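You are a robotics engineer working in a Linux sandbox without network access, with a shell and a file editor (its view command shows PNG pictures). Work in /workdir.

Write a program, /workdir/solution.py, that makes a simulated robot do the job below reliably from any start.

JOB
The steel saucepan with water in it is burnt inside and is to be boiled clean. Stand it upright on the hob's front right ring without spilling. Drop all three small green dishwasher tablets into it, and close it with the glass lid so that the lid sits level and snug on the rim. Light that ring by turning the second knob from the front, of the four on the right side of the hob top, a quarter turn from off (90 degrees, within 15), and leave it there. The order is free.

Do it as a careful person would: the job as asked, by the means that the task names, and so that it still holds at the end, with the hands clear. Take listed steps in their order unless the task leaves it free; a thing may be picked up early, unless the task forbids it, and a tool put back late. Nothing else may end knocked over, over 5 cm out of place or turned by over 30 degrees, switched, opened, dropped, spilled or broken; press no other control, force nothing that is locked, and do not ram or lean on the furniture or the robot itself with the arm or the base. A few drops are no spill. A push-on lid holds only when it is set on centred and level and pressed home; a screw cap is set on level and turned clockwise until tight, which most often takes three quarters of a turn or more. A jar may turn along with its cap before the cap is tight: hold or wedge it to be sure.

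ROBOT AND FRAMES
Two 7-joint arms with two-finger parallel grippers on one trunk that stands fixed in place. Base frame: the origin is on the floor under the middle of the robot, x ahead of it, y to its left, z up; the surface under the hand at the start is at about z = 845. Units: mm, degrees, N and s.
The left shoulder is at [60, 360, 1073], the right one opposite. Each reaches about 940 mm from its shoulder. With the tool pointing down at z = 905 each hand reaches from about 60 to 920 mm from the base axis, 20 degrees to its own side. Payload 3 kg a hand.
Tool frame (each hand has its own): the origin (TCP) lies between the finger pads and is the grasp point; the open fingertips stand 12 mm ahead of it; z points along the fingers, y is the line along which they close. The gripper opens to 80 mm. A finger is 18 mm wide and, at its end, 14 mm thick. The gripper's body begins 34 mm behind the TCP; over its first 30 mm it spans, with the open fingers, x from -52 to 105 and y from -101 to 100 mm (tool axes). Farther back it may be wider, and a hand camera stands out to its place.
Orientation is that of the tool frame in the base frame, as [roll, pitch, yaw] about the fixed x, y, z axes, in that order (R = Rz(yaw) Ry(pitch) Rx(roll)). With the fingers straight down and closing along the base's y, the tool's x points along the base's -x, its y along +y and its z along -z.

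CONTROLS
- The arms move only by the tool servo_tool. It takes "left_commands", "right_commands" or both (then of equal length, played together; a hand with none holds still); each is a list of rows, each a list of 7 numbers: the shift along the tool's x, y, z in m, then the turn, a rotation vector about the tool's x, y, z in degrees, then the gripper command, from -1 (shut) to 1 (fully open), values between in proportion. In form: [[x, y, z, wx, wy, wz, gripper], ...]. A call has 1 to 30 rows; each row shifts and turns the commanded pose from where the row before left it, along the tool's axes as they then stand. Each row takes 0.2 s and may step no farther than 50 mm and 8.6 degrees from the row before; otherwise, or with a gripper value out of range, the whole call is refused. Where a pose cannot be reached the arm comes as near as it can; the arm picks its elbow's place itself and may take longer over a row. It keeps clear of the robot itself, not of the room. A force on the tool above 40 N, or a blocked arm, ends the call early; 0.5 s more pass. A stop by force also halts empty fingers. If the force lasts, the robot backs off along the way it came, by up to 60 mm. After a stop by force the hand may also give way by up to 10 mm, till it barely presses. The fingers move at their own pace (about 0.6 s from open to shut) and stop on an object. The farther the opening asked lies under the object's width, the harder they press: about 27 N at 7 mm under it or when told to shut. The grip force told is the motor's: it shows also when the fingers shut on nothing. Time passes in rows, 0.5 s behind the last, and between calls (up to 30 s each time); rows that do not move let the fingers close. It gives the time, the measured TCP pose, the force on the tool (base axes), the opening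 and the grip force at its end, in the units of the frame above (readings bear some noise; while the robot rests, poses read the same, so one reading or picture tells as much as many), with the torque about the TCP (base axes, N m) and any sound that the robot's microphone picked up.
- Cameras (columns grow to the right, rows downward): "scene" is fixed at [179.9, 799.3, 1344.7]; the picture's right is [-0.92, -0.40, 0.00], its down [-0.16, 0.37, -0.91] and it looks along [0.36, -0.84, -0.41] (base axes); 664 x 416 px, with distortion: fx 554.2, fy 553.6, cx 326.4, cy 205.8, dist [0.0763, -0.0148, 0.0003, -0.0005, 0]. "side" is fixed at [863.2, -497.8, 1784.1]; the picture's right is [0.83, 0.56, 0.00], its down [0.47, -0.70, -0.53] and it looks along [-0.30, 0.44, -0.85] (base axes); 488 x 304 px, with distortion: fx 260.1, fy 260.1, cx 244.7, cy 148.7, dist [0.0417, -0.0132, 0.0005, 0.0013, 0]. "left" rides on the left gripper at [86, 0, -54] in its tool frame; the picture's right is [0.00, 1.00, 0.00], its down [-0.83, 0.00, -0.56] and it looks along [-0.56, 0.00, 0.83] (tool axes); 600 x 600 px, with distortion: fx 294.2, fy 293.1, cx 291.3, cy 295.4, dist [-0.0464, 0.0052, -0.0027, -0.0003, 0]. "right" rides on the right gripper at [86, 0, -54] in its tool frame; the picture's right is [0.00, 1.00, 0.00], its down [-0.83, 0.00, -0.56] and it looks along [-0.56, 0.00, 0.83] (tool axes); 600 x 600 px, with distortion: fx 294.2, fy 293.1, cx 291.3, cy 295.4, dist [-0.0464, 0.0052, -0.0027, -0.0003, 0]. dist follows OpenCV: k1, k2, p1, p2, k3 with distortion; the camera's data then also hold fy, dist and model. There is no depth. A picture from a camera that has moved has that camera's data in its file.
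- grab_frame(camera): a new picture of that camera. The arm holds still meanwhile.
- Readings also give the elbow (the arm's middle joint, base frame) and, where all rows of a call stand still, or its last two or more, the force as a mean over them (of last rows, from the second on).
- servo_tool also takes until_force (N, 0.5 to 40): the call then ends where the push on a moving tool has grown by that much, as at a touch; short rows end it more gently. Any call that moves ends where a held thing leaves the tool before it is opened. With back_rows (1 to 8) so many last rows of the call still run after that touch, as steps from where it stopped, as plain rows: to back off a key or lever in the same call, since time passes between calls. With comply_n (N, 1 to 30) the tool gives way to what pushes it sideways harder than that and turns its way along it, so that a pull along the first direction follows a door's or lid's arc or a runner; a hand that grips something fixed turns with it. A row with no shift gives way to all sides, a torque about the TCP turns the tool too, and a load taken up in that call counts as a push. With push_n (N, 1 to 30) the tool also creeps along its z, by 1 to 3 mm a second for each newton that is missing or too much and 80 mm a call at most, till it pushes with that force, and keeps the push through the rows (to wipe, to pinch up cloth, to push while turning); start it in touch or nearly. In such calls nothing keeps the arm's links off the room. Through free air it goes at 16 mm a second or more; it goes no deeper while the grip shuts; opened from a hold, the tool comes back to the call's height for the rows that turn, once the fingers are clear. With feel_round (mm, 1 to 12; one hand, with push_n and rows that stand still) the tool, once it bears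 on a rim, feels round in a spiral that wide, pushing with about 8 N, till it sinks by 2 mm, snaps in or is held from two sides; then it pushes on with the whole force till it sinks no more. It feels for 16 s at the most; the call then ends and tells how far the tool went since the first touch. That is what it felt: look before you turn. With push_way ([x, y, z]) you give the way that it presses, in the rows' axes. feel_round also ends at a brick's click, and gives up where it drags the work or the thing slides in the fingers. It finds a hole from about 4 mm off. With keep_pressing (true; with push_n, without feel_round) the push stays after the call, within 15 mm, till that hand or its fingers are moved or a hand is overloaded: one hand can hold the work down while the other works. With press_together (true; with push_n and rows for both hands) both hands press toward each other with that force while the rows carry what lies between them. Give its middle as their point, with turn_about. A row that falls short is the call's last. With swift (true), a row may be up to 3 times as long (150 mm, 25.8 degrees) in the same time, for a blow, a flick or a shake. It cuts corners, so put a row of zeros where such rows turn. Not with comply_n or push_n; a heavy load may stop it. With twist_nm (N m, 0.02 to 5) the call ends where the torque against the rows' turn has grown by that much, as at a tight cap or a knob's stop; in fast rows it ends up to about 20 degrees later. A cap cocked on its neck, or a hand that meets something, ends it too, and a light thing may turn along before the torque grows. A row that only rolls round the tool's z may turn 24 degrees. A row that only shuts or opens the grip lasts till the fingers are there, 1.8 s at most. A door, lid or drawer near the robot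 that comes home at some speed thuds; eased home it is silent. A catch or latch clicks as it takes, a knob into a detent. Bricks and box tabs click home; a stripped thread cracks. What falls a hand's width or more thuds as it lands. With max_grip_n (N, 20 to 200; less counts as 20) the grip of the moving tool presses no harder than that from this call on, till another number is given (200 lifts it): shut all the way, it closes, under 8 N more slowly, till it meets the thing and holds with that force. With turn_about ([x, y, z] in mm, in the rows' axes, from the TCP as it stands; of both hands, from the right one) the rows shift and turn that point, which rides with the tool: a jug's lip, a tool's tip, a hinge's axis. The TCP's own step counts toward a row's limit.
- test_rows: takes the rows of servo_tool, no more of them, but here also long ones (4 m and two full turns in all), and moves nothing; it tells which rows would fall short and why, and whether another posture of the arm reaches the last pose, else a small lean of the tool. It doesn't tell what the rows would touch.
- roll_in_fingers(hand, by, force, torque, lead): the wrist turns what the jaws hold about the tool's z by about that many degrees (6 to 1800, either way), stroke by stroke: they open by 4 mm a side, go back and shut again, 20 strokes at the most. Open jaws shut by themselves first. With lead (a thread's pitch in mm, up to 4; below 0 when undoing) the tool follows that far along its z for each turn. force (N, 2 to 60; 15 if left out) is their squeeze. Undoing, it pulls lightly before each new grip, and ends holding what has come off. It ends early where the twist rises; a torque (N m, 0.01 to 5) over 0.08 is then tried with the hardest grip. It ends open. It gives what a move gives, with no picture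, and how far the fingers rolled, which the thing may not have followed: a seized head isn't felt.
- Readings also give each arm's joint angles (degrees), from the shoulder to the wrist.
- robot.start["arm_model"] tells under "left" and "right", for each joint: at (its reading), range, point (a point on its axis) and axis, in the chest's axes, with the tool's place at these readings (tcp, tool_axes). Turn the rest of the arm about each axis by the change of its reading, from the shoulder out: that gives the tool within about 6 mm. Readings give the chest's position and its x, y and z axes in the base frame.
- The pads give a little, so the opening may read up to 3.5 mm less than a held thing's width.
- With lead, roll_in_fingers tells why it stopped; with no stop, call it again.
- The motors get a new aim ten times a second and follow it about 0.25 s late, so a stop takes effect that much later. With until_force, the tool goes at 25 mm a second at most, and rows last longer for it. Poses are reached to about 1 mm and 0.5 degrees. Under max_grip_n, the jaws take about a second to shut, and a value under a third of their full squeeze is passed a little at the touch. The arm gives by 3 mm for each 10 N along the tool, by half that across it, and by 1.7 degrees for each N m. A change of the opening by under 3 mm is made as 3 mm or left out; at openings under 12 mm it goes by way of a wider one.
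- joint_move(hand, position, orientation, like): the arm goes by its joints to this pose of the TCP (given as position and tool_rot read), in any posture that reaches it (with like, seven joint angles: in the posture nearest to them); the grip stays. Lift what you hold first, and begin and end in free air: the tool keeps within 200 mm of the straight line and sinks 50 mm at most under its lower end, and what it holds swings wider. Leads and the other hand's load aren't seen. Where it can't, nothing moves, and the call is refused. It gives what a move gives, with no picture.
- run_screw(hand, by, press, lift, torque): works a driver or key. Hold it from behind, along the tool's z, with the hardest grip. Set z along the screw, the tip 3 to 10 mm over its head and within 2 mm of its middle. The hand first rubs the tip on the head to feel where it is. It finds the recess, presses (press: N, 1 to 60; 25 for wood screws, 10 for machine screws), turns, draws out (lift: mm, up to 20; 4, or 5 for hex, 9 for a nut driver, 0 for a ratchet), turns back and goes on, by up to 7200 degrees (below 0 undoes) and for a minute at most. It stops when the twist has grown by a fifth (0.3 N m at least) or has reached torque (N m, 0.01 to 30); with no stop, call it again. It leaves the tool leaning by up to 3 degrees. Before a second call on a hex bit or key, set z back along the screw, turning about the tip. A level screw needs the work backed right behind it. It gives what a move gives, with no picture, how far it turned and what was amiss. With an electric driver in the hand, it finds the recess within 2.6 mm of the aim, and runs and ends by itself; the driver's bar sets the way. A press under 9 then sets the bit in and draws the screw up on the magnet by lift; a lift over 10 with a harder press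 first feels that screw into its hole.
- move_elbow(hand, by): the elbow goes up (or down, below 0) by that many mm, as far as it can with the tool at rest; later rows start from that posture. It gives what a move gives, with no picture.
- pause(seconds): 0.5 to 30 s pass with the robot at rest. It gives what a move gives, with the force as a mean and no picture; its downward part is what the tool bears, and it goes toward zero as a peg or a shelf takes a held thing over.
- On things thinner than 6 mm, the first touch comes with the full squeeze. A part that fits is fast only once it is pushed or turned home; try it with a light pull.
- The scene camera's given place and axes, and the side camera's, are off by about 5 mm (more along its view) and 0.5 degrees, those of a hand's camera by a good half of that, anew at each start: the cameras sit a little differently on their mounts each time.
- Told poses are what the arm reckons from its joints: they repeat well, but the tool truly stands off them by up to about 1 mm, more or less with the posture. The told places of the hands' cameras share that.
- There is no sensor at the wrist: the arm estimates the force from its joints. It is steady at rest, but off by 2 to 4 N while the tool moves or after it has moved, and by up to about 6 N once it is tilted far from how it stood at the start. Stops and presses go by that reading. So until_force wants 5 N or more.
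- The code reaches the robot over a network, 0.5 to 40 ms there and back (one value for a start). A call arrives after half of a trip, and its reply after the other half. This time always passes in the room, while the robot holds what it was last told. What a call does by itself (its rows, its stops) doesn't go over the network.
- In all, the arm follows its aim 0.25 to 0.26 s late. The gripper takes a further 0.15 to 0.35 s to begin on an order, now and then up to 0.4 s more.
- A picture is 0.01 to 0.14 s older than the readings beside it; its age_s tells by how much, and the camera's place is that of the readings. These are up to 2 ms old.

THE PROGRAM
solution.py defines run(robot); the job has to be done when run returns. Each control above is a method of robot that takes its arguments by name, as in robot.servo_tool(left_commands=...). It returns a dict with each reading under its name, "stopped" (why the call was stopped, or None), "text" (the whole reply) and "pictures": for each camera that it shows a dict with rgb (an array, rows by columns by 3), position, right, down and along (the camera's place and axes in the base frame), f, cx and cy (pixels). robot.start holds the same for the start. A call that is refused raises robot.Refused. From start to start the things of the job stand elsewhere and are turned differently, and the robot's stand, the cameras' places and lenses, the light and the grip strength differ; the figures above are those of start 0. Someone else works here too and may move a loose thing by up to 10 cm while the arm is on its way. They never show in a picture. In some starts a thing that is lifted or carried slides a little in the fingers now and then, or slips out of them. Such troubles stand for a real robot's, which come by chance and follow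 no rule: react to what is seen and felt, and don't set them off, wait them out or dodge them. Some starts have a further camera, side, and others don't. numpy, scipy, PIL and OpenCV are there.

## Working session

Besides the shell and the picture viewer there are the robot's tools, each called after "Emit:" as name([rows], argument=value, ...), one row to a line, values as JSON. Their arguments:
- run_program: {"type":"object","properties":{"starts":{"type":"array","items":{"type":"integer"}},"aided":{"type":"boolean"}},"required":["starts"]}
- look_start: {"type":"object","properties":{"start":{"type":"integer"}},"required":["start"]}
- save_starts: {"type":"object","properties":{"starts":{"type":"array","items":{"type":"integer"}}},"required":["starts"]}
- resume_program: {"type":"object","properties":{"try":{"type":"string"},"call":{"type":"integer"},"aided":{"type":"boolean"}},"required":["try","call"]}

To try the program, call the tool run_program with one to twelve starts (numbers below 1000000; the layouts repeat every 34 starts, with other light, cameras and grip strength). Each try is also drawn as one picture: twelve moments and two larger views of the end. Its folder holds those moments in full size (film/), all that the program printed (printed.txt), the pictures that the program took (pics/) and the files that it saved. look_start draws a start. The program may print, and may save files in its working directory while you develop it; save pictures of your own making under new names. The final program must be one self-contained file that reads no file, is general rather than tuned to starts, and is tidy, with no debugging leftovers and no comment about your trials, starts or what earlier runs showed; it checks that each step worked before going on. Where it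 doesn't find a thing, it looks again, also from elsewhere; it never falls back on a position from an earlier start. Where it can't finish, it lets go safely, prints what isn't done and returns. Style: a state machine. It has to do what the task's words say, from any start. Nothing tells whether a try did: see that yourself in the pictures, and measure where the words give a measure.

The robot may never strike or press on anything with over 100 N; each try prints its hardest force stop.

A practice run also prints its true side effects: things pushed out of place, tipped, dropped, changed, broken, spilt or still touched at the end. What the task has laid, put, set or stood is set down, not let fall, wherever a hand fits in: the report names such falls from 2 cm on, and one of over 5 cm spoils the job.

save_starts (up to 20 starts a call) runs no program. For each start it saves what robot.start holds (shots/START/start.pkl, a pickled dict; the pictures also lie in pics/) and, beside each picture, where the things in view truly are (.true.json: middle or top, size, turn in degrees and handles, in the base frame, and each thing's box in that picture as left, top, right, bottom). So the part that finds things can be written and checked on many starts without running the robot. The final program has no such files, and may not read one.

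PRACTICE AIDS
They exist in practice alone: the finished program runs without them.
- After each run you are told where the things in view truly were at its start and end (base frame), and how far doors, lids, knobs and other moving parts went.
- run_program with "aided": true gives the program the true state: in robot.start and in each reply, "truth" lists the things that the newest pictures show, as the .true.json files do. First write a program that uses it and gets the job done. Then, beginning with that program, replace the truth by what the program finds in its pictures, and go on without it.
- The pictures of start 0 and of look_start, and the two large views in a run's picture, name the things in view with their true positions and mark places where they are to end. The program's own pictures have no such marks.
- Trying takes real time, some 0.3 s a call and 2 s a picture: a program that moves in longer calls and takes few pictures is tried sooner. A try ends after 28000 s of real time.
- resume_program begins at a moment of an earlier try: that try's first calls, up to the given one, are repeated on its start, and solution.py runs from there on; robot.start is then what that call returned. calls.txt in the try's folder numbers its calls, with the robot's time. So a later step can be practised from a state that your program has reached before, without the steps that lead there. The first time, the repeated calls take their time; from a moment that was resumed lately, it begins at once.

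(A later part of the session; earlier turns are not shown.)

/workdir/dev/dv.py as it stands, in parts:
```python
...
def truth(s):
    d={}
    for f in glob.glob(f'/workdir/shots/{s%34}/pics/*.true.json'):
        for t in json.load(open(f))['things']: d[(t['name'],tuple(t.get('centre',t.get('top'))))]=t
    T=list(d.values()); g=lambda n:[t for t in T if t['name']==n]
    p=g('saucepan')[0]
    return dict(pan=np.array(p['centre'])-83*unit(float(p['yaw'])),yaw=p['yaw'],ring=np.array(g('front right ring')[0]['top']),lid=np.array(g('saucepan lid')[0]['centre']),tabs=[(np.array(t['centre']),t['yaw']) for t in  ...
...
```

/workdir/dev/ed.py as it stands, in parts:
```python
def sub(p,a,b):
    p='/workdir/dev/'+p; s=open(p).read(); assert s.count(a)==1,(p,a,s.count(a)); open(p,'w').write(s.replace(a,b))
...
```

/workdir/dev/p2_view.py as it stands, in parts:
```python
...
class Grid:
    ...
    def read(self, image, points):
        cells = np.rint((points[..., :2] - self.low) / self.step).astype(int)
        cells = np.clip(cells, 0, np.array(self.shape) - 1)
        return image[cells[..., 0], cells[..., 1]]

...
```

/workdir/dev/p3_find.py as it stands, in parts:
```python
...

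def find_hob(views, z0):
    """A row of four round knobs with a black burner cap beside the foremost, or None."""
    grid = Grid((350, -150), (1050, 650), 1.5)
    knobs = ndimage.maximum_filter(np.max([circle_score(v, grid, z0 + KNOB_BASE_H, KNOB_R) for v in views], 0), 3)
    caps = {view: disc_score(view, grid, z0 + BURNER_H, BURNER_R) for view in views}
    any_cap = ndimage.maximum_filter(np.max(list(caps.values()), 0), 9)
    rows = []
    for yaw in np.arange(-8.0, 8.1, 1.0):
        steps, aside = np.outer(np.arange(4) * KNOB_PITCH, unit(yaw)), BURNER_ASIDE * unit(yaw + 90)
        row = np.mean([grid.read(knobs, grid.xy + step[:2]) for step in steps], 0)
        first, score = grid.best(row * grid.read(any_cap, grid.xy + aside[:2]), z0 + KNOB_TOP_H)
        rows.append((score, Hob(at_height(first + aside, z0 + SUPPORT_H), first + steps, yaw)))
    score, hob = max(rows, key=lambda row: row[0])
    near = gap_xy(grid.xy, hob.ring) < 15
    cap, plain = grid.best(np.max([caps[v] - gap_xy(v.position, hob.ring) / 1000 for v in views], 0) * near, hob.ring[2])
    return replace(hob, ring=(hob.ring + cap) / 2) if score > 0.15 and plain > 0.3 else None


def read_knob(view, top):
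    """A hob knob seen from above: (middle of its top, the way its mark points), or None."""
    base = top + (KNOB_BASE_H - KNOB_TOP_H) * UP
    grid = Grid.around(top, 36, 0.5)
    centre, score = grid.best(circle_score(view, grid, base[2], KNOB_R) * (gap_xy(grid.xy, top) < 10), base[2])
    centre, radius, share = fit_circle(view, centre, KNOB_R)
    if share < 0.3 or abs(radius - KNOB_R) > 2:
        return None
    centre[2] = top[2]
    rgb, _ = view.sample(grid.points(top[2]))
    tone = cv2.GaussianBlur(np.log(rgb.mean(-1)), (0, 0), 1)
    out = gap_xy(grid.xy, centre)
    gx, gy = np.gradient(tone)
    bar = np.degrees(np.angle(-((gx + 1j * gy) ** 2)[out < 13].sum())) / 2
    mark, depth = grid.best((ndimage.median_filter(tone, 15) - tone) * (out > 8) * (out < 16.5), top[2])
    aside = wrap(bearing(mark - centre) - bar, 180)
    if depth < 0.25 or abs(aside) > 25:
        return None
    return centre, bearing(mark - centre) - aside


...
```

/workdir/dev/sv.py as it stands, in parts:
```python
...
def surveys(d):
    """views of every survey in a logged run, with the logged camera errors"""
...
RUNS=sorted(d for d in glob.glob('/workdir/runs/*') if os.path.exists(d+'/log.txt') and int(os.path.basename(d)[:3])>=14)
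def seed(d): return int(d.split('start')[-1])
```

```bash
cd /workdir/dev; cat p6_job.py; cat f1.py; cat dbg.py; cat build.sh
```

```text
# ----------------------------------------------------------- state machine

class Job:
    """Each state is a method that does one step, checks it and returns the next state."""

    MAX_STEPS, MAX_TROUBLES = 60, 5

    def __init__(self, robot):
        self.arms = Arms(robot)
        self.scene = None
        self.z = WORKTOP
        self.surveys = self.searches = 0
        self.cramped = []                   # tablets that no hand fits round while the pan stands where it does
        self.knob_off = None                # the way the knob's mark points at off
        self.lid_tries = 0
        self.in_pan = 0
        self.lit = self.on_ring = self.closed = False

    def run(self):
        state, troubles = self.survey, Counter()
        for _ in range(self.MAX_STEPS):
            try:
                state = state()
            except Trouble as trouble:
                print(f"{state.__name__}: {trouble}")
                troubles[state.__name__] += 1
                if troubles[state.__name__] == self.MAX_TROUBLES:
                    break
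                state = self.recover
            if state is None:
                break
        self.finish()

    # ---- looking and choosing

    def survey(self):
        """Look over the whole worktop, each time from somewhat other places, and map it."""
        left, right = self.arms.hands
        shift = 45 * unit(140.0 * self.surveys) * (self.surveys > 0) + WORKTOP * UP
        self.surveys += 1
        right.park()
        views = [left.look_at(shift + [570, 290, 0], 0, 385), left.look_at(shift + [540, 20, 0], 45, 330, -20),
                 left.look_at(shift + [580, 60, 0], -125, 360)]
        left.park()
        views += [right.look_at(shift + [430, -110, 0], 0, 385, -20), right.look_at(shift + [450, -430, 0], 15, 385, -20),
                  right.look_at(shift + [650, -480, 0], 90, 385), right.look_at(shift + [650, -230, 0], 150, 385)]
        if self.scene is None:
            calibrate(views, [left.camera, right.camera], WORKTOP)
        hob = self.scene.hob if self.scene else find_hob(views, self.z)
        if hob is None:
            raise Trouble("the hob is not to be seen")
        pan = find_pan(views, hob.ring, self.z)
        if pan is None:
            raise Trouble("the saucepan is not to be seen")
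        lid = find_lid(views, at_height(hob.knobs[1], self.z + LID_REST) + 150 * unit(hob.yaw - 90), 260)
        if lid is None and self.scene is None:
            raise Trouble("the lid is not to be seen")
        self.scene = Scene(self.z, hob, pan, self.scene.lid if lid is None else lid, self.scene.trivet if self.scene else lid)
        for view in views:
            self.scene.add_view(view)
        self.scene.add_tablets(views, np.array([550.0, -150.0, 0.0]), 480)
        self.cramped = []
        self.on_ring = False
        shown = count_in_pan(min(views, key=lambda view: gap_xy(view.position, pan.rim)), pan)
        self.in_pan = max(shown, min(self.in_pan, 3 - len(self.scene.tablets)))
        return self.check_pan if self.scene.pan_on_hob else self.choose

    def look_at_pan(self, hand, yaw):
        """Measure the pan anew, following it if it was moved."""
        scene = self.scene
        for turn in (0, 45, -45):
            view = hand.look_at(scene.pan.on_handle(70), yaw + turn, self.z + 385 - scene.pan.rim[2])
            rim = find_rim(view, scene.pan.rim, 130)
            if rim is None:
                continue
            way, plain = find_handle(view, rim)
            moved = gap_xy(rim, scene.pan.rim) > 40 or abs(wrap(way - scene.pan.yaw)) > 25
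            scene.pan = Pan(rim, way if plain > 0.2 else scene.pan.yaw)
            if plain > 0.2 and not moved:
                return view
        raise Trouble("the saucepan is not where it stood")

    def choose(self):
        scene = self.scene
        if self.in_pan < 3 and scene.tablets:
            return self.fetch_tablet if any(t not in self.cramped for t in scene.tablets) else self.slide_pan
        if self.in_pan < 3 and self.searches < 3:
            self.searches += 1
            return self.survey
        if not scene.pan_on_hob and not can_lift(self.arms, scene.pan):
            return self.slide_pan
        if not self.lit:
            return self.light_ring
        if not self.on_ring:
            return self.carry_pan
        return None if self.closed else self.fetch_lid

    # ---- tablets

    def fetch_tablet(self):
        scene, arms = self.scene, self.arms
        tablet = max((t for t in scene.tablets if t not in self.cramped), key=lambda t: gap_xy(t.top, scene.pan.rim))
        grasp = plan_tablet_grasp(scene, arms.hands, tablet, self.in_pan)
        hand, yaw = (grasp.hand, grasp.pose.yaw) if grasp else (arms.left if scene.pan_on_hob else arms.right, 0.0)
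        arms.other(hand).park()
        view = hand.look_at(tablet.top, yaw, arms.cruise + 70 - tablet.top[2], -15)
        scene.tablets.remove(tablet)
        scene.add_view(view)
        found = scene.add_tablets([view], tablet.top, 130)
        seen = min(found, key=lambda t: gap_xy(t.top, tablet.top), default=None)
        if seen is None or gap_xy(seen.top, tablet.top) > 25:
            return self.choose
        grasp = plan_tablet_grasp(scene, [hand], seen, self.in_pan)
        if grasp is None:
            self.cramped.append(seen)
            return self.choose
        hand.straddle(grasp.pose, grasp.opening)
        hand.close_on("tablet", *TABLET_GRIP)
        hand.took_from = grasp.pose
        scene.tablets.remove(seen)
        hand.move(grasp.pose.raised(30), step=15)
        hand.check_grip("tablet", *TABLET_GRIP)
        return self.drop_tablet

    def drop_tablet(self):
        scene = self.scene
        hand = next(hand for hand in self.arms.hands if hand.took_from)
        poses = [pose for pose in drop_poses(scene.pan, self.in_pan) if hand.reaches(pose.raised(70))]
        if not poses:
            raise Trouble(f"the {hand.side} hand does not reach into the pan")
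        drop = min(poses, key=lambda pose: abs(hand.turn(hand.pose, pose)))
        hand.travel(drop.raised(75))
        rim = find_rim(hand.look(), scene.pan.rim, 30, 0.33)
        if rim is None or gap_xy(rim, scene.pan.rim) > 9:
            before = scene.pan
            self.look_at_pan(hand, drop.yaw)
            drop.position += scene.pan.rim - before.rim
            hand.travel(drop.raised(75))
        hand.move(drop.raised(35))
        hand.lower(drop)
        hand.check_grip("tablet", *TABLET_GRIP)
        hand.let_go(12)
        self.in_pan += 1
        hand.move(drop.raised(75))
        return self.choose if self.in_pan < 3 else self.check_tablets

    def check_tablets(self):
        """Count them in the pan; where some do not show there, make sure that none lies outside."""
        hand = self.arms.left if self.scene.pan_on_hob else self.arms.right
        self.arms.other(hand).park()
        view = self.look_at_pan(hand, hand.pose.yaw)
        if not self.scene.pan_on_hob:
            self.scene.add_view(view)
        return self.choose if count_in_pan(view, self.scene.pan) >= 3 else self.survey

    # ---- pan

    def slide_pan(self):
        """Slide and turn the pan by its handle to where both hands reach it, clear of any tablet."""
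        scene, hand = self.scene, self.arms.right
        if scene.pan_on_hob:
            raise Trouble("no hand fits round the tablets that are left")
        self.arms.left.park()
        scene.add_view(self.look_at_pan(hand, scene.pan.yaw + 180))
        way = plan_slide(scene, self.arms)
        stroke = longest_stroke(hand, way)
        if len(stroke) < 2:
            raise Trouble("sliding the pan does not help")
        hand.straddle(stroke[0], 56)
        hand.close_on("pan's handle", 21)
        if hand.move(*stroke[1:], step=8, touch=20):
            raise Trouble("the pan met something")
        hand.check_grip("pan's handle", 21)
        hand.let_go(35)
        hand.move(hand.pose.raised(60))
        scene.pan, self.cramped = way[len(stroke) - 1], []
        self.look_at_pan(hand, hand.pose.yaw)
        return self.choose

    def carry_pan(self):
        """Both hands lift the pan over the lid and the knobs. If one loses it, the nearer place takes it."""
        scene, arms = self.scene, self.arms
        left, right = arms.hands
        viewer = left if scene.pan_on_hob else right
        arms.other(viewer).park()
        self.look_at_pan(viewer, scene.pan.yaw + 180)
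        if not can_lift(arms, scene.pan):
            return self.slide_pan
        goal = Pan(scene.hob.ring + PAN_H * UP, scene.hob.yaw - 125)
        grips, ends = lifting_grips(arms, scene.pan), lifting_grips(arms, goal)
        left.park()
        right.straddle(grips[right], 56)
        left.straddle(grips[left], 40)
        left.close_on("pan's rim", 6, 4)
        right.close_on("pan's handle", 23)
        arms.cruise = self.z + 235
        try:
            arms.move({hand: [grip.raised(20)] for hand, grip in grips.items()}, step=5)
            left.check_grip("pan's rim", 6, 4)
            right.check_grip("pan's handle", 23)
            if not arms.set_down(ends, 52):
                raise Trouble("the pan does not bear on the hob")
        except Trouble:
            nearer = min(grips, ends, key=lambda poses: gap_xy(poses[left].position, left.pose.position))
            lift = max(left.pose.position[2] - nearer[left].position[2], 25)
            arms.set_down({hand: pose.raised(0 if hand.gap > 2.5 else 60) for hand, pose in nearer.items()}, lift)
            raise
        scene.pan = goal
        left.let_go(34)
        right.let_go(32)
        arms.move({hand: [hand.pose.raised(110)] for hand in arms.hands})
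        return self.check_pan

    def check_pan(self):
        """Measure the rim from straight above, which is also what the lid needs."""
        scene, hand = self.scene, self.arms.left
        self.arms.right.park()
        rim = find_rim(hand.look_at(scene.pan.rim, -75, 215, -20), scene.pan.rim, 110)
        if rim is None:
            raise Trouble("the saucepan does not show on the hob")
        scene.pan.rim = rim
        self.on_ring = gap_xy(rim, scene.hob.ring) < 15
        return self.choose

    # ---- knob

    def turn_knob(self, angle):
        """Bring the second knob to this angle from off, reading its mark before and after."""
        hand, top = self.arms.left, self.scene.hob.knobs[1]
        self.arms.right.park()
        for attempt in range(4):
            knob = read_knob(hand.look_at(top, self.scene.hob.yaw - 60 + 30 * attempt, 190, -20), top)
            if knob is None:
                continue
            middle, mark = knob
            if self.knob_off is None:
                self.knob_off = mark
            missing = wrap(self.knob_off + angle - mark)
            if abs(missing) < 5:
                return
            grip = Pose(at_height(middle, self.z + 35), mark + 180)
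            hand.straddle(grip, 32)
            hand.set_fingers(15)
            hand.close_on("knob", 11, 4)
            hand.move(replace(hand.pose, yaw=grip.yaw + missing), step=30)
            hand.let_go()
            hand.move(hand.pose.raised(60))
        raise Trouble("the knob does not stand as it should")

    def light_ring(self):
        self.turn_knob(90)
        self.lit = True
        return self.choose

    # ---- lid

    def fetch_lid(self):
        """Find the lid's knob from above, then, from just over it, how high and how level the lid lies."""
        scene, hand = self.scene, self.arms.left
        self.arms.right.park()
        lid = find_lid([hand.look_at(scene.lid, plan_lid_grasp(scene, hand).yaw, 230, -15)], scene.lid, 130)
        if lid is None:
            raise Trouble("the lid is not where it lay")
        moved, scene.lid = gap_xy(lid, scene.lid) > 40, lid
        if moved:
            return self.fetch_lid
        hand.travel(plan_lid_grasp(scene, hand).raised(55))
        found = find_band(hand.look(), lid + LID_GRIP * UP, loosely=True)
        if found is None:
            return self.fetch_lid
        band, normal = found
        scene.lid = band + LID_GRIP * (normal - UP)
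        grasp = plan_lid_grasp(scene, hand)
        hand.opening = 70.0
        hand.move(grasp.raised(45))
        hand.lower(grasp)
        hand.close_on("lid's knob", 2 * LID_KNOB_R)
        hand.took_from = grasp
        hand.move(grasp.raised(30), step=15)
        return self.place_lid

    def place_lid(self):
        """See how the lid hangs in the fingers and, through its glass, the rim; then lower it level into that."""
        scene, hand = self.scene, self.arms.left
        yaw = -75.0 + 40 * (self.lid_tries % 3)
        self.lid_tries += 1
        hand.travel(Pose(scene.pan.rim + 145 * UP - 45 * unit(yaw), yaw, hand.took_from.lean))
        hand.check_grip("lid's knob", 2 * LID_KNOB_R)
        view = hand.look()
        held, rim = find_band(view, hand.pose.position), find_rim(view, scene.pan.rim, 20, 0.45)
        if held is None or rim is None:
            raise Trouble("the lid or the rim under it does not show")
        band, normal = held
        scene.pan.rim = (rim + scene.pan.rim) / 2 if gap_xy(rim, scene.pan.rim) < 3 else rim
        level = Rotation.from_rotvec(np.cross(normal, UP)).as_matrix()
        pose = Pose.of(scene.pan.rim + LID_SEAT * UP + level @ (hand.pose.position - band), level @ hand.axes)
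        hand.move(pose.raised(40), pose.raised(12), step=20)
        hand.check_grip("lid's knob", 2 * LID_KNOB_R)
        if not hand.move(pose.raised(-10), step=4, touch=7):
            raise Trouble("the lid does not come to bear on the rim")
        hand.let_go(30)
        scene.lid = scene.pan.rim + LID_SEAT * UP
        return self.check_lid

    def check_lid(self):
        """A lid that has not dropped into the rim lies aslant."""
        scene, hand = self.scene, self.arms.left
        found = find_band(hand.look(), hand.pose.position)
        if found is not None:
            scene.lid, normal = found
            self.closed = tilt(normal) < 1.5 and abs(scene.lid[2] - scene.pan.rim[2] - LID_SEAT) < 4
        hand.move(hand.pose.raised(60))
        return self.choose

    # ---- endings

    def free_hands(self):
        """Put back whatever is held, and take the hands up."""
        for hand in self.arms.hands:
            place, hand.took_from = hand.took_from, None
            try:
                if place and hand.gap > 2.5:
                    self.arms.set_down({hand: place}, 110)
            finally:
                if hand.opening == 0:
                    hand.let_go(30)
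        for hand in self.arms.hands:
            hand.move(hand.pose.no_lower_than(self.arms.cruise))

    def recover(self):
        self.free_hands()
        return self.survey

    def finish(self):
        try:
            self.free_hands()
            if self.knob_off is not None and not self.scene.pan_on_hob:
                self.lit = False
                self.turn_knob(0)
            for hand in self.arms.hands:
                hand.park()
        except Trouble as trouble:
            print(f"finish: {trouble}")
        steps = {"three tablets in the pan": self.in_pan >= 3, "pan on the ring": self.on_ring,
                 "ring lit": self.lit, "lid on": self.closed}
        missing = [step for step, done in steps.items() if not done]
        print("Not done: " + ", ".join(missing) if missing else "The job is done.")


def run(robot):
    Job(robot).run()
# fault drivers for resumed tries
def _job(robot):
    r=_R(robot); r.start=dict(robot.start); r.start['pictures']={h:robot.grab_frame(camera=h)['pictures'][h] for h in ('left','right')}
    job=Job(r); job.lit=True; job.in_pan=3; job.arms.cruise=1080; return job
def _lid(robot,cam='left'):
    print('   truth',[(t['name'],t['centre'],t['tilt']) for t in robot.grab_frame(camera=cam)['truth'] if 'lid' in t['name'] or 'trivet' in t['name']])
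def run(robot):
    job=_job(robot); h=job.arms.left; h.opening=0
    h.travel(Pose(np.array([700.,-71,1020]),-75,8)); h.set_fingers(70); robot.pause(seconds=1); _lid(robot)
    job.run(); _lid(robot)
    for dx,dy in ((-60,-50),(-100,-170)):
        job.closed=False; job.fetch_lid()
        job.arms.set_down({h:Pose(np.array([700.+dx,-71+dy,905]),-75,8)},200); h.let_go(30); h.move(h.pose.raised(100)); _lid(robot)
        job.run(); _lid(robot)


# ===== development shim
np.set_printoptions(precision=1, suppress=True, linewidth=200)
def _log(*a):
    with open('log.txt','a') as f: print(*a,file=f)
def _wrap_fn(name):
    f=globals()[name]
    def g(*a,**k):
        r=f(*a,**k); 
        if name=='plan_tablet_grasp' and r: _log('    ',name,r.hand.side,r.pose,r.opening)
        elif name=='find_band' and r: _log('    ',name,r[0],'rel',r[0]-a[1],np.degrees(r[1][:2]),round(fit_band(a[0],*r,(GLASS_R,LID_R))[2],2))
        elif name=='find_rim' and r is not None: _log('    ',name,r,np.round(fit_circle(a[0],r,PAN_R)[1:],2).tolist())
        elif name=='plan_slide': _log('    ',name,len(r),r[-1])
        else: _log('    ',name,r)
        return r
    globals()[name]=g
for _n in 'calibrate find_hob find_pan find_lid find_rim read_knob count_in_pan plan_tablet_grasp plan_slide find_band'.split(): _wrap_fn(_n)
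def _wrap_state(name):
    f=getattr(Job,name)
    def g(self,*a):
        _log('==',name,self.arms.reading['time'])
        try: r=f(self,*a)
        except Trouble as t: _log('   TROUBLE',t); raise
        if name=='survey': _log('    ',self.scene.tablets,[h.camera.error for h in self.arms.hands])
        if name=='look_at_pan': _log('    ',self.scene.pan)
        return r
    g.__name__=name; setattr(Job,name,g)
for _n in [n for n in vars(Job) if callable(getattr(Job,n)) and n not in ('__init__','run','choose')]: _wrap_state(_n)
class _R:
    def __init__(s,r): s.r=r; s.start=r.start; s.Refused=r.Refused; s.n=0
    def __getattr__(s,name):
        def call(**k):
            o=getattr(s.r,name)(**k); s.n+=1
            hs=[h for h in ('left','right') if h+'_commands' in k or k.get('hand')==h]
            if name=='grab_frame': _log(f'  {s.n} pic',k['camera'])
            for h in hs:
                if h+'_position' in o: _log(f'  {s.n} {h[0]} n{len(k.get(h+"_commands",[]))} t{o["time"]}',o[h+'_position'],o[h+'_tool_rot'],'F',o[h+'_contact_force'],'gap',o[h+'_finger_gap'],'ez',round(o[h+'_elbow'][2]),o['stopped'] or '',*[l for l in o['text'].split('\n') if 'sound' in l or 'hear' in l or 'feel' in l])
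            return o
        return call
def run(robot):
    Job(_R(robot)).run()
#!/bin/bash
cd /workdir/dev
cat p[1-9]_*.py > /workdir/solution.py
[ "$1" = dbg ] && cat dbg.py >> /workdir/solution.py
python3 -m py_compile /workdir/solution.py && wc -l /workdir/solution.py
```

View /workdir/runs/018_start4/film.png

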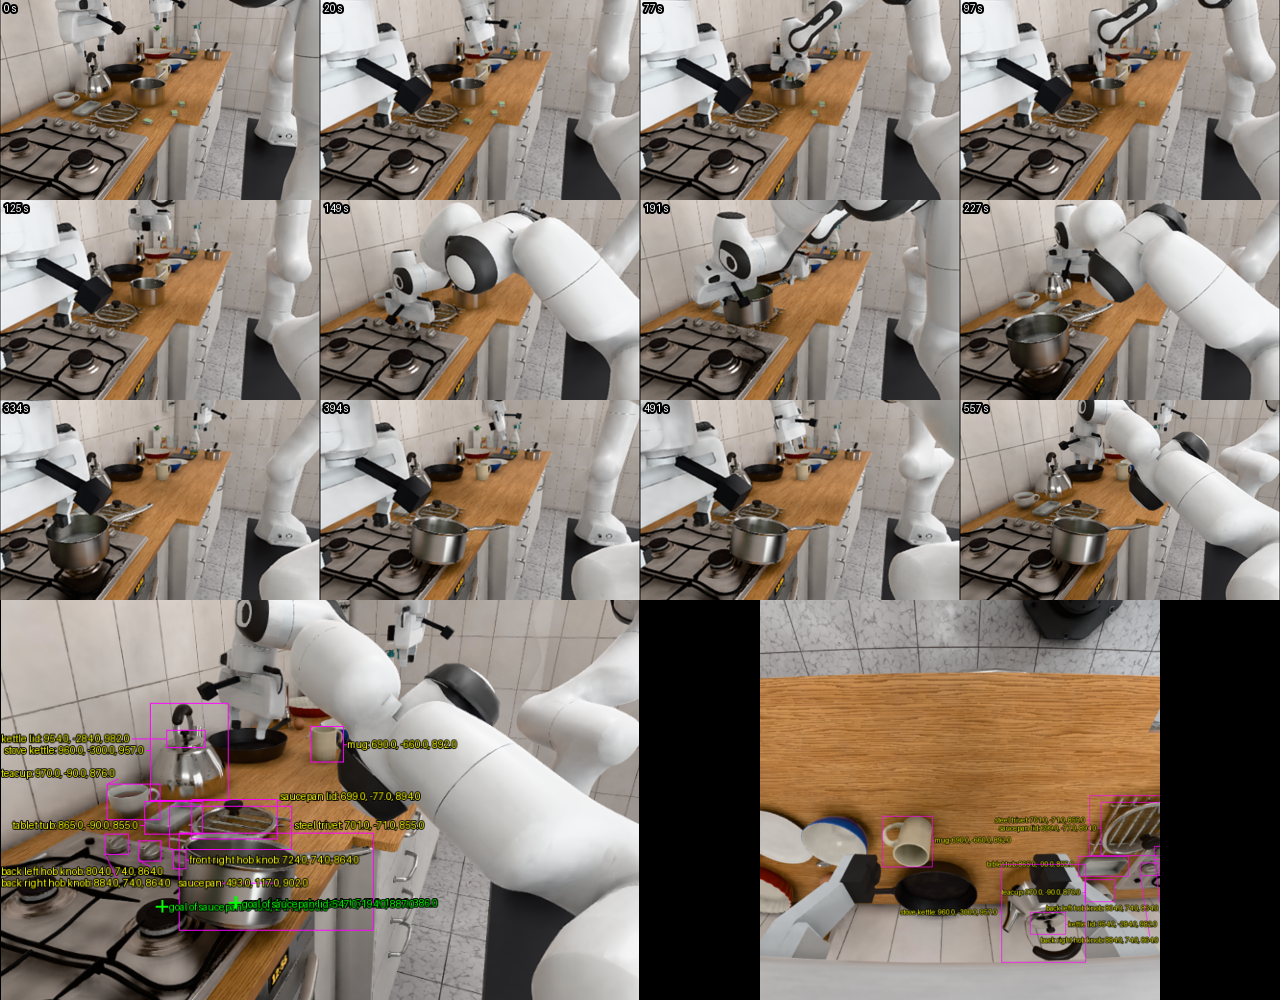

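```bash
cd /workdir; grep -n "find_hob\|find_pan" runs/015_start4/log.txt -A4 | head -20; cat dev/dv.py dev/sv.py dev/ed.py dev/mont.py; cat summ.py
```

```text
19:     find_hob Hob(ring=array([640., 247., 893.]), knobs=array([[641. ,  72. , 878. ],
20-       [721.5,  72. , 878. ],
21-       [802. ,  72. , 878. ],
22-       [882.5,  72. , 878. ]]), yaw=np.float64(0.0))
23:     find_pan Pan(rim=array([ 652.5, -300. ,  938. ]), yaw=np.float64(-90.0))
24-     find_lid [704.  -69.5 877. ]
25-     count_in_pan 0
26-     [Tablet(top=array([ 479.6, -190.7,  859. ]), yaw=116.56505012512207), Tablet(top=array([559.7, -76.7, 859. ]), yaw=167.47119140625), Tablet(top=array([ 475. , -302.4,  859. ]), yaw=110.55604553222656)] [array([ 0. ,  1.3, -4.6, -0.1,  0.1,  0. ]), array([-0.9,  1.3,  2.4,  0.3,  0.1, -0.1])]
27-== fetch_tablet 28.8
import json,glob,os,time
from PIL import Image
exec(compile(''.join(open(f).read() for f in sorted(glob.glob('/workdir/dev/p[1-9]_*.py'))),'sol','exec'))
from mont import mont
from vis0 import load
np.set_printoptions(precision=1,suppress=True,linewidth=200)
def truth(s):
    d={}
    for f in glob.glob(f'/workdir/shots/{s%34}/pics/*.true.json'):
        for t in json.load(open(f))['things']: d[(t['name'],tuple(t.get('centre',t.get('top'))))]=t
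    T=list(d.values()); g=lambda n:[t for t in T if t['name']==n]
    p=g('saucepan')[0]
    return dict(pan=np.array(p['centre'])-83*unit(float(p['yaw'])),yaw=p['yaw'],ring=np.array(g('front right ring')[0]['top']),lid=np.array(g('saucepan lid')[0]['centre']),tabs=[(np.array(t['centre']),t['yaw']) for t in g('dishwasher tablet')],knob=np.array(g('front right hob knob')[0]['centre']))
def white(v):
    px=np.r_[v.raw[460:475,75:95].reshape(-1,3),v.raw[460:475,490:510].reshape(-1,3)]
    w=np.median(px,0); return (w/w.mean()).astype('f4')
def views(d,n=99):
    cams={'left':Camera(),'right':Camera()}; V=[]
    for h in cams: cams[h].white=white(View(load(f'{d}/pics/000_{h}'),cams[h],80))
    for f in sorted(glob.glob(d+'/pics/*.png')):
        h=f[:-4].split('_')[-1]
        if h in cams and '/000_' not in f and len(V)<n: V.append(View(load(f),cams[h],80)); V[-1].name=os.path.basename(f)[:-4]
    return V,cams
def u8(x): return np.clip(x,0,255).astype('u1')
from dv import *
import re,pickle
def surveys(d):
    """views of every survey in a logged run, with the logged camera errors"""
    log=open(d+'/log.txt').read().split('\n'); _,cams=views(d,0)
    pics=sorted(f for f in glob.glob(d+'/pics/*.png') if '/000_' not in f)
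    for l in log:
        m=re.search(r'\[array\((\[[^\]]*\])\), array\((\[[^\]]*\])\)\]$',l)
        if m: cams['left'].error,cams['right'].error=(np.array(eval(g)) for g in m.groups()); break
    k=0; out=[]; cur=None
    for l in log:
        if l.startswith('=='): cur=[] if l.startswith('== survey') else None; out+= [cur] if cur is not None else []
        if ' pic ' in l:
            if cur is not None: cur.append(View(load(pics[k]),cams[l.split()[-1]],80))
            k+=1
    return [o for o in out if len(o)>=6]
RUNS=sorted(d for d in glob.glob('/workdir/runs/*') if os.path.exists(d+'/log.txt') and int(os.path.basename(d)[:3])>=14)
def seed(d): return int(d.split('start')[-1])
def sub(p,a,b):
    p='/workdir/dev/'+p; s=open(p).read(); assert s.count(a)==1,(p,a,s.count(a)); open(p,'w').write(s.replace(a,b))
def cut(p,a,b,new):
    p='/workdir/dev/'+p; s=open(p).read(); i=s.index(a); j=s.index(b,i); open(p,'w').write(s[:i]+new+s[j:])
import sys
from PIL import Image
def mont(files,cols,out='/workdir/pics/m.png',scale=1.0,crop=None):
    ims=[Image.open(f).convert('RGB') if isinstance(f,str) else Image.fromarray(f) for f in files]
    if crop: ims=[i.crop(crop) for i in ims]
    ims=[i.resize((int(i.width*scale),int(i.height*scale)),Image.LANCZOS) for i in ims]
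    w=max(i.width for i in ims);h=max(i.height for i in ims)
    W=Image.new('RGB',(w*cols,h*((len(ims)+cols-1)//cols)))
    for k,i in enumerate(ims): W.paste(i,((k%cols)*w,(k//cols)*h))
    W.save(out)
if __name__=='__main__':
    mont(sys.argv[3:],int(sys.argv[1]),scale=float(sys.argv[2]))
import json,glob,pickle,os,numpy as np
def truth(s):
    d={}
    for f in glob.glob(f'shots/{s}/pics/*.true.json'):
        for t in json.load(open(f))['things']:
            d[(t['name'],tuple(t.get('centre',t.get('top'))))]=t
    return list(d.values())
if __name__=='__main__':
  names=set()
  for s in range(34):
    st=pickle.load(open(f'shots/{s}/start.pkl','rb'))
    T=truth(s)
    names|={t['name'] for t in T}
    g=lambda n:[t for t in T if t['name']==n]
    p=g('saucepan')[0]; a=np.radians(p['yaw']); c=np.array(p['centre'][:2])-83*np.array([np.cos(a),np.sin(a)])
    r=g('front right ring')[0]['top']
    print(s,len(st['pictures']),'ring',r[:2],'pan',c.round().tolist(),p['yaw'],'lid',(np.array(g('saucepan lid')[0]['centre'])-r)[:2].tolist(),'tabs',[[int(v) for v in t['centre'][:2]] for t in g('dishwasher tablet')], np.round(st['pictures']['scene']['position']).astype(int).tolist())
  print(names)
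```

```bash
cd /workdir/dev; cat > t.py <<'E'
from sv import *
import inspect
src=open('p3_find.py').read()
i=src.index('def find_hob'); j=src.index('def read_knob')
s=src[i:j].replace("    return replace(hob, ring","    print('  score %.3f plain %.2f'%(score,plain),end=' ')\n    return replace(hob, ring")
exec(s)
for d in RUNS:
    if 'start7' in d and '015' not in d: continue
    try: S=surveys(d)
    except Exception as e: print(d,e); continue
    for k,V in enumerate(S[:2]):
        h=find_hob(V,845.); print(os.path.basename(d),k,None if h is None else h.ring-truth(seed(d))['ring'])
E
timeout 550 python3 t.py; ./build.sh dbg
```

```text
  score 0.318 plain 0.82 014_start1 0 [-3.   1.5  0. ]
  score 0.346 plain 0.73 014_start21 0 [-0.5  0.2  0. ]
  score 0.343 plain 0.79 014_start5 0 [ 0. -1.  0.]
  score 0.347 plain 0.82 014_start9 0 [-1.5 -0.5  0. ]
  score 0.330 plain 0.71 015_start10 0 [-4.2 -3.2  0. ]
  score 0.349 plain 0.82 015_start11 0 [-2.3 -0.8  0. ]
  score 0.350 plain 0.68 015_start13 0 [-6.5 -0.   0. ]
  score 0.359 plain 0.79 015_start15 0 [-3.   0.8  0. ]
  score 0.340 plain 0.75 015_start4 0 [-2.  -0.8  0. ]
  score 0.349 plain 0.75 015_start6 0 [-2.   0.8  0. ]
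  score 0.376 plain 0.78 015_start7 0 [-0.7 -2.5  0. ]
  score 0.361 plain 0.77 015_start7 1 [-4.5 -3.3  0. ]
  score 0.333 plain 0.76 015_start8 0 [-5.8 -2.   0. ]
/workdir/runs/018_start4 [Errno 2] No such file or directory: '/workdir/runs/018_start4/pics/000_left.json'
1274 /workdir/solution.py
```

```bash
cd /workdir/dev; python3 -c "
from ed import *
sub('p3_find.py','score > 0.15 and plain > 0.3','score > 0.22 and plain > 0.3')"; ./build.sh dbg
```

```text
1274 /workdir/solution.py
```

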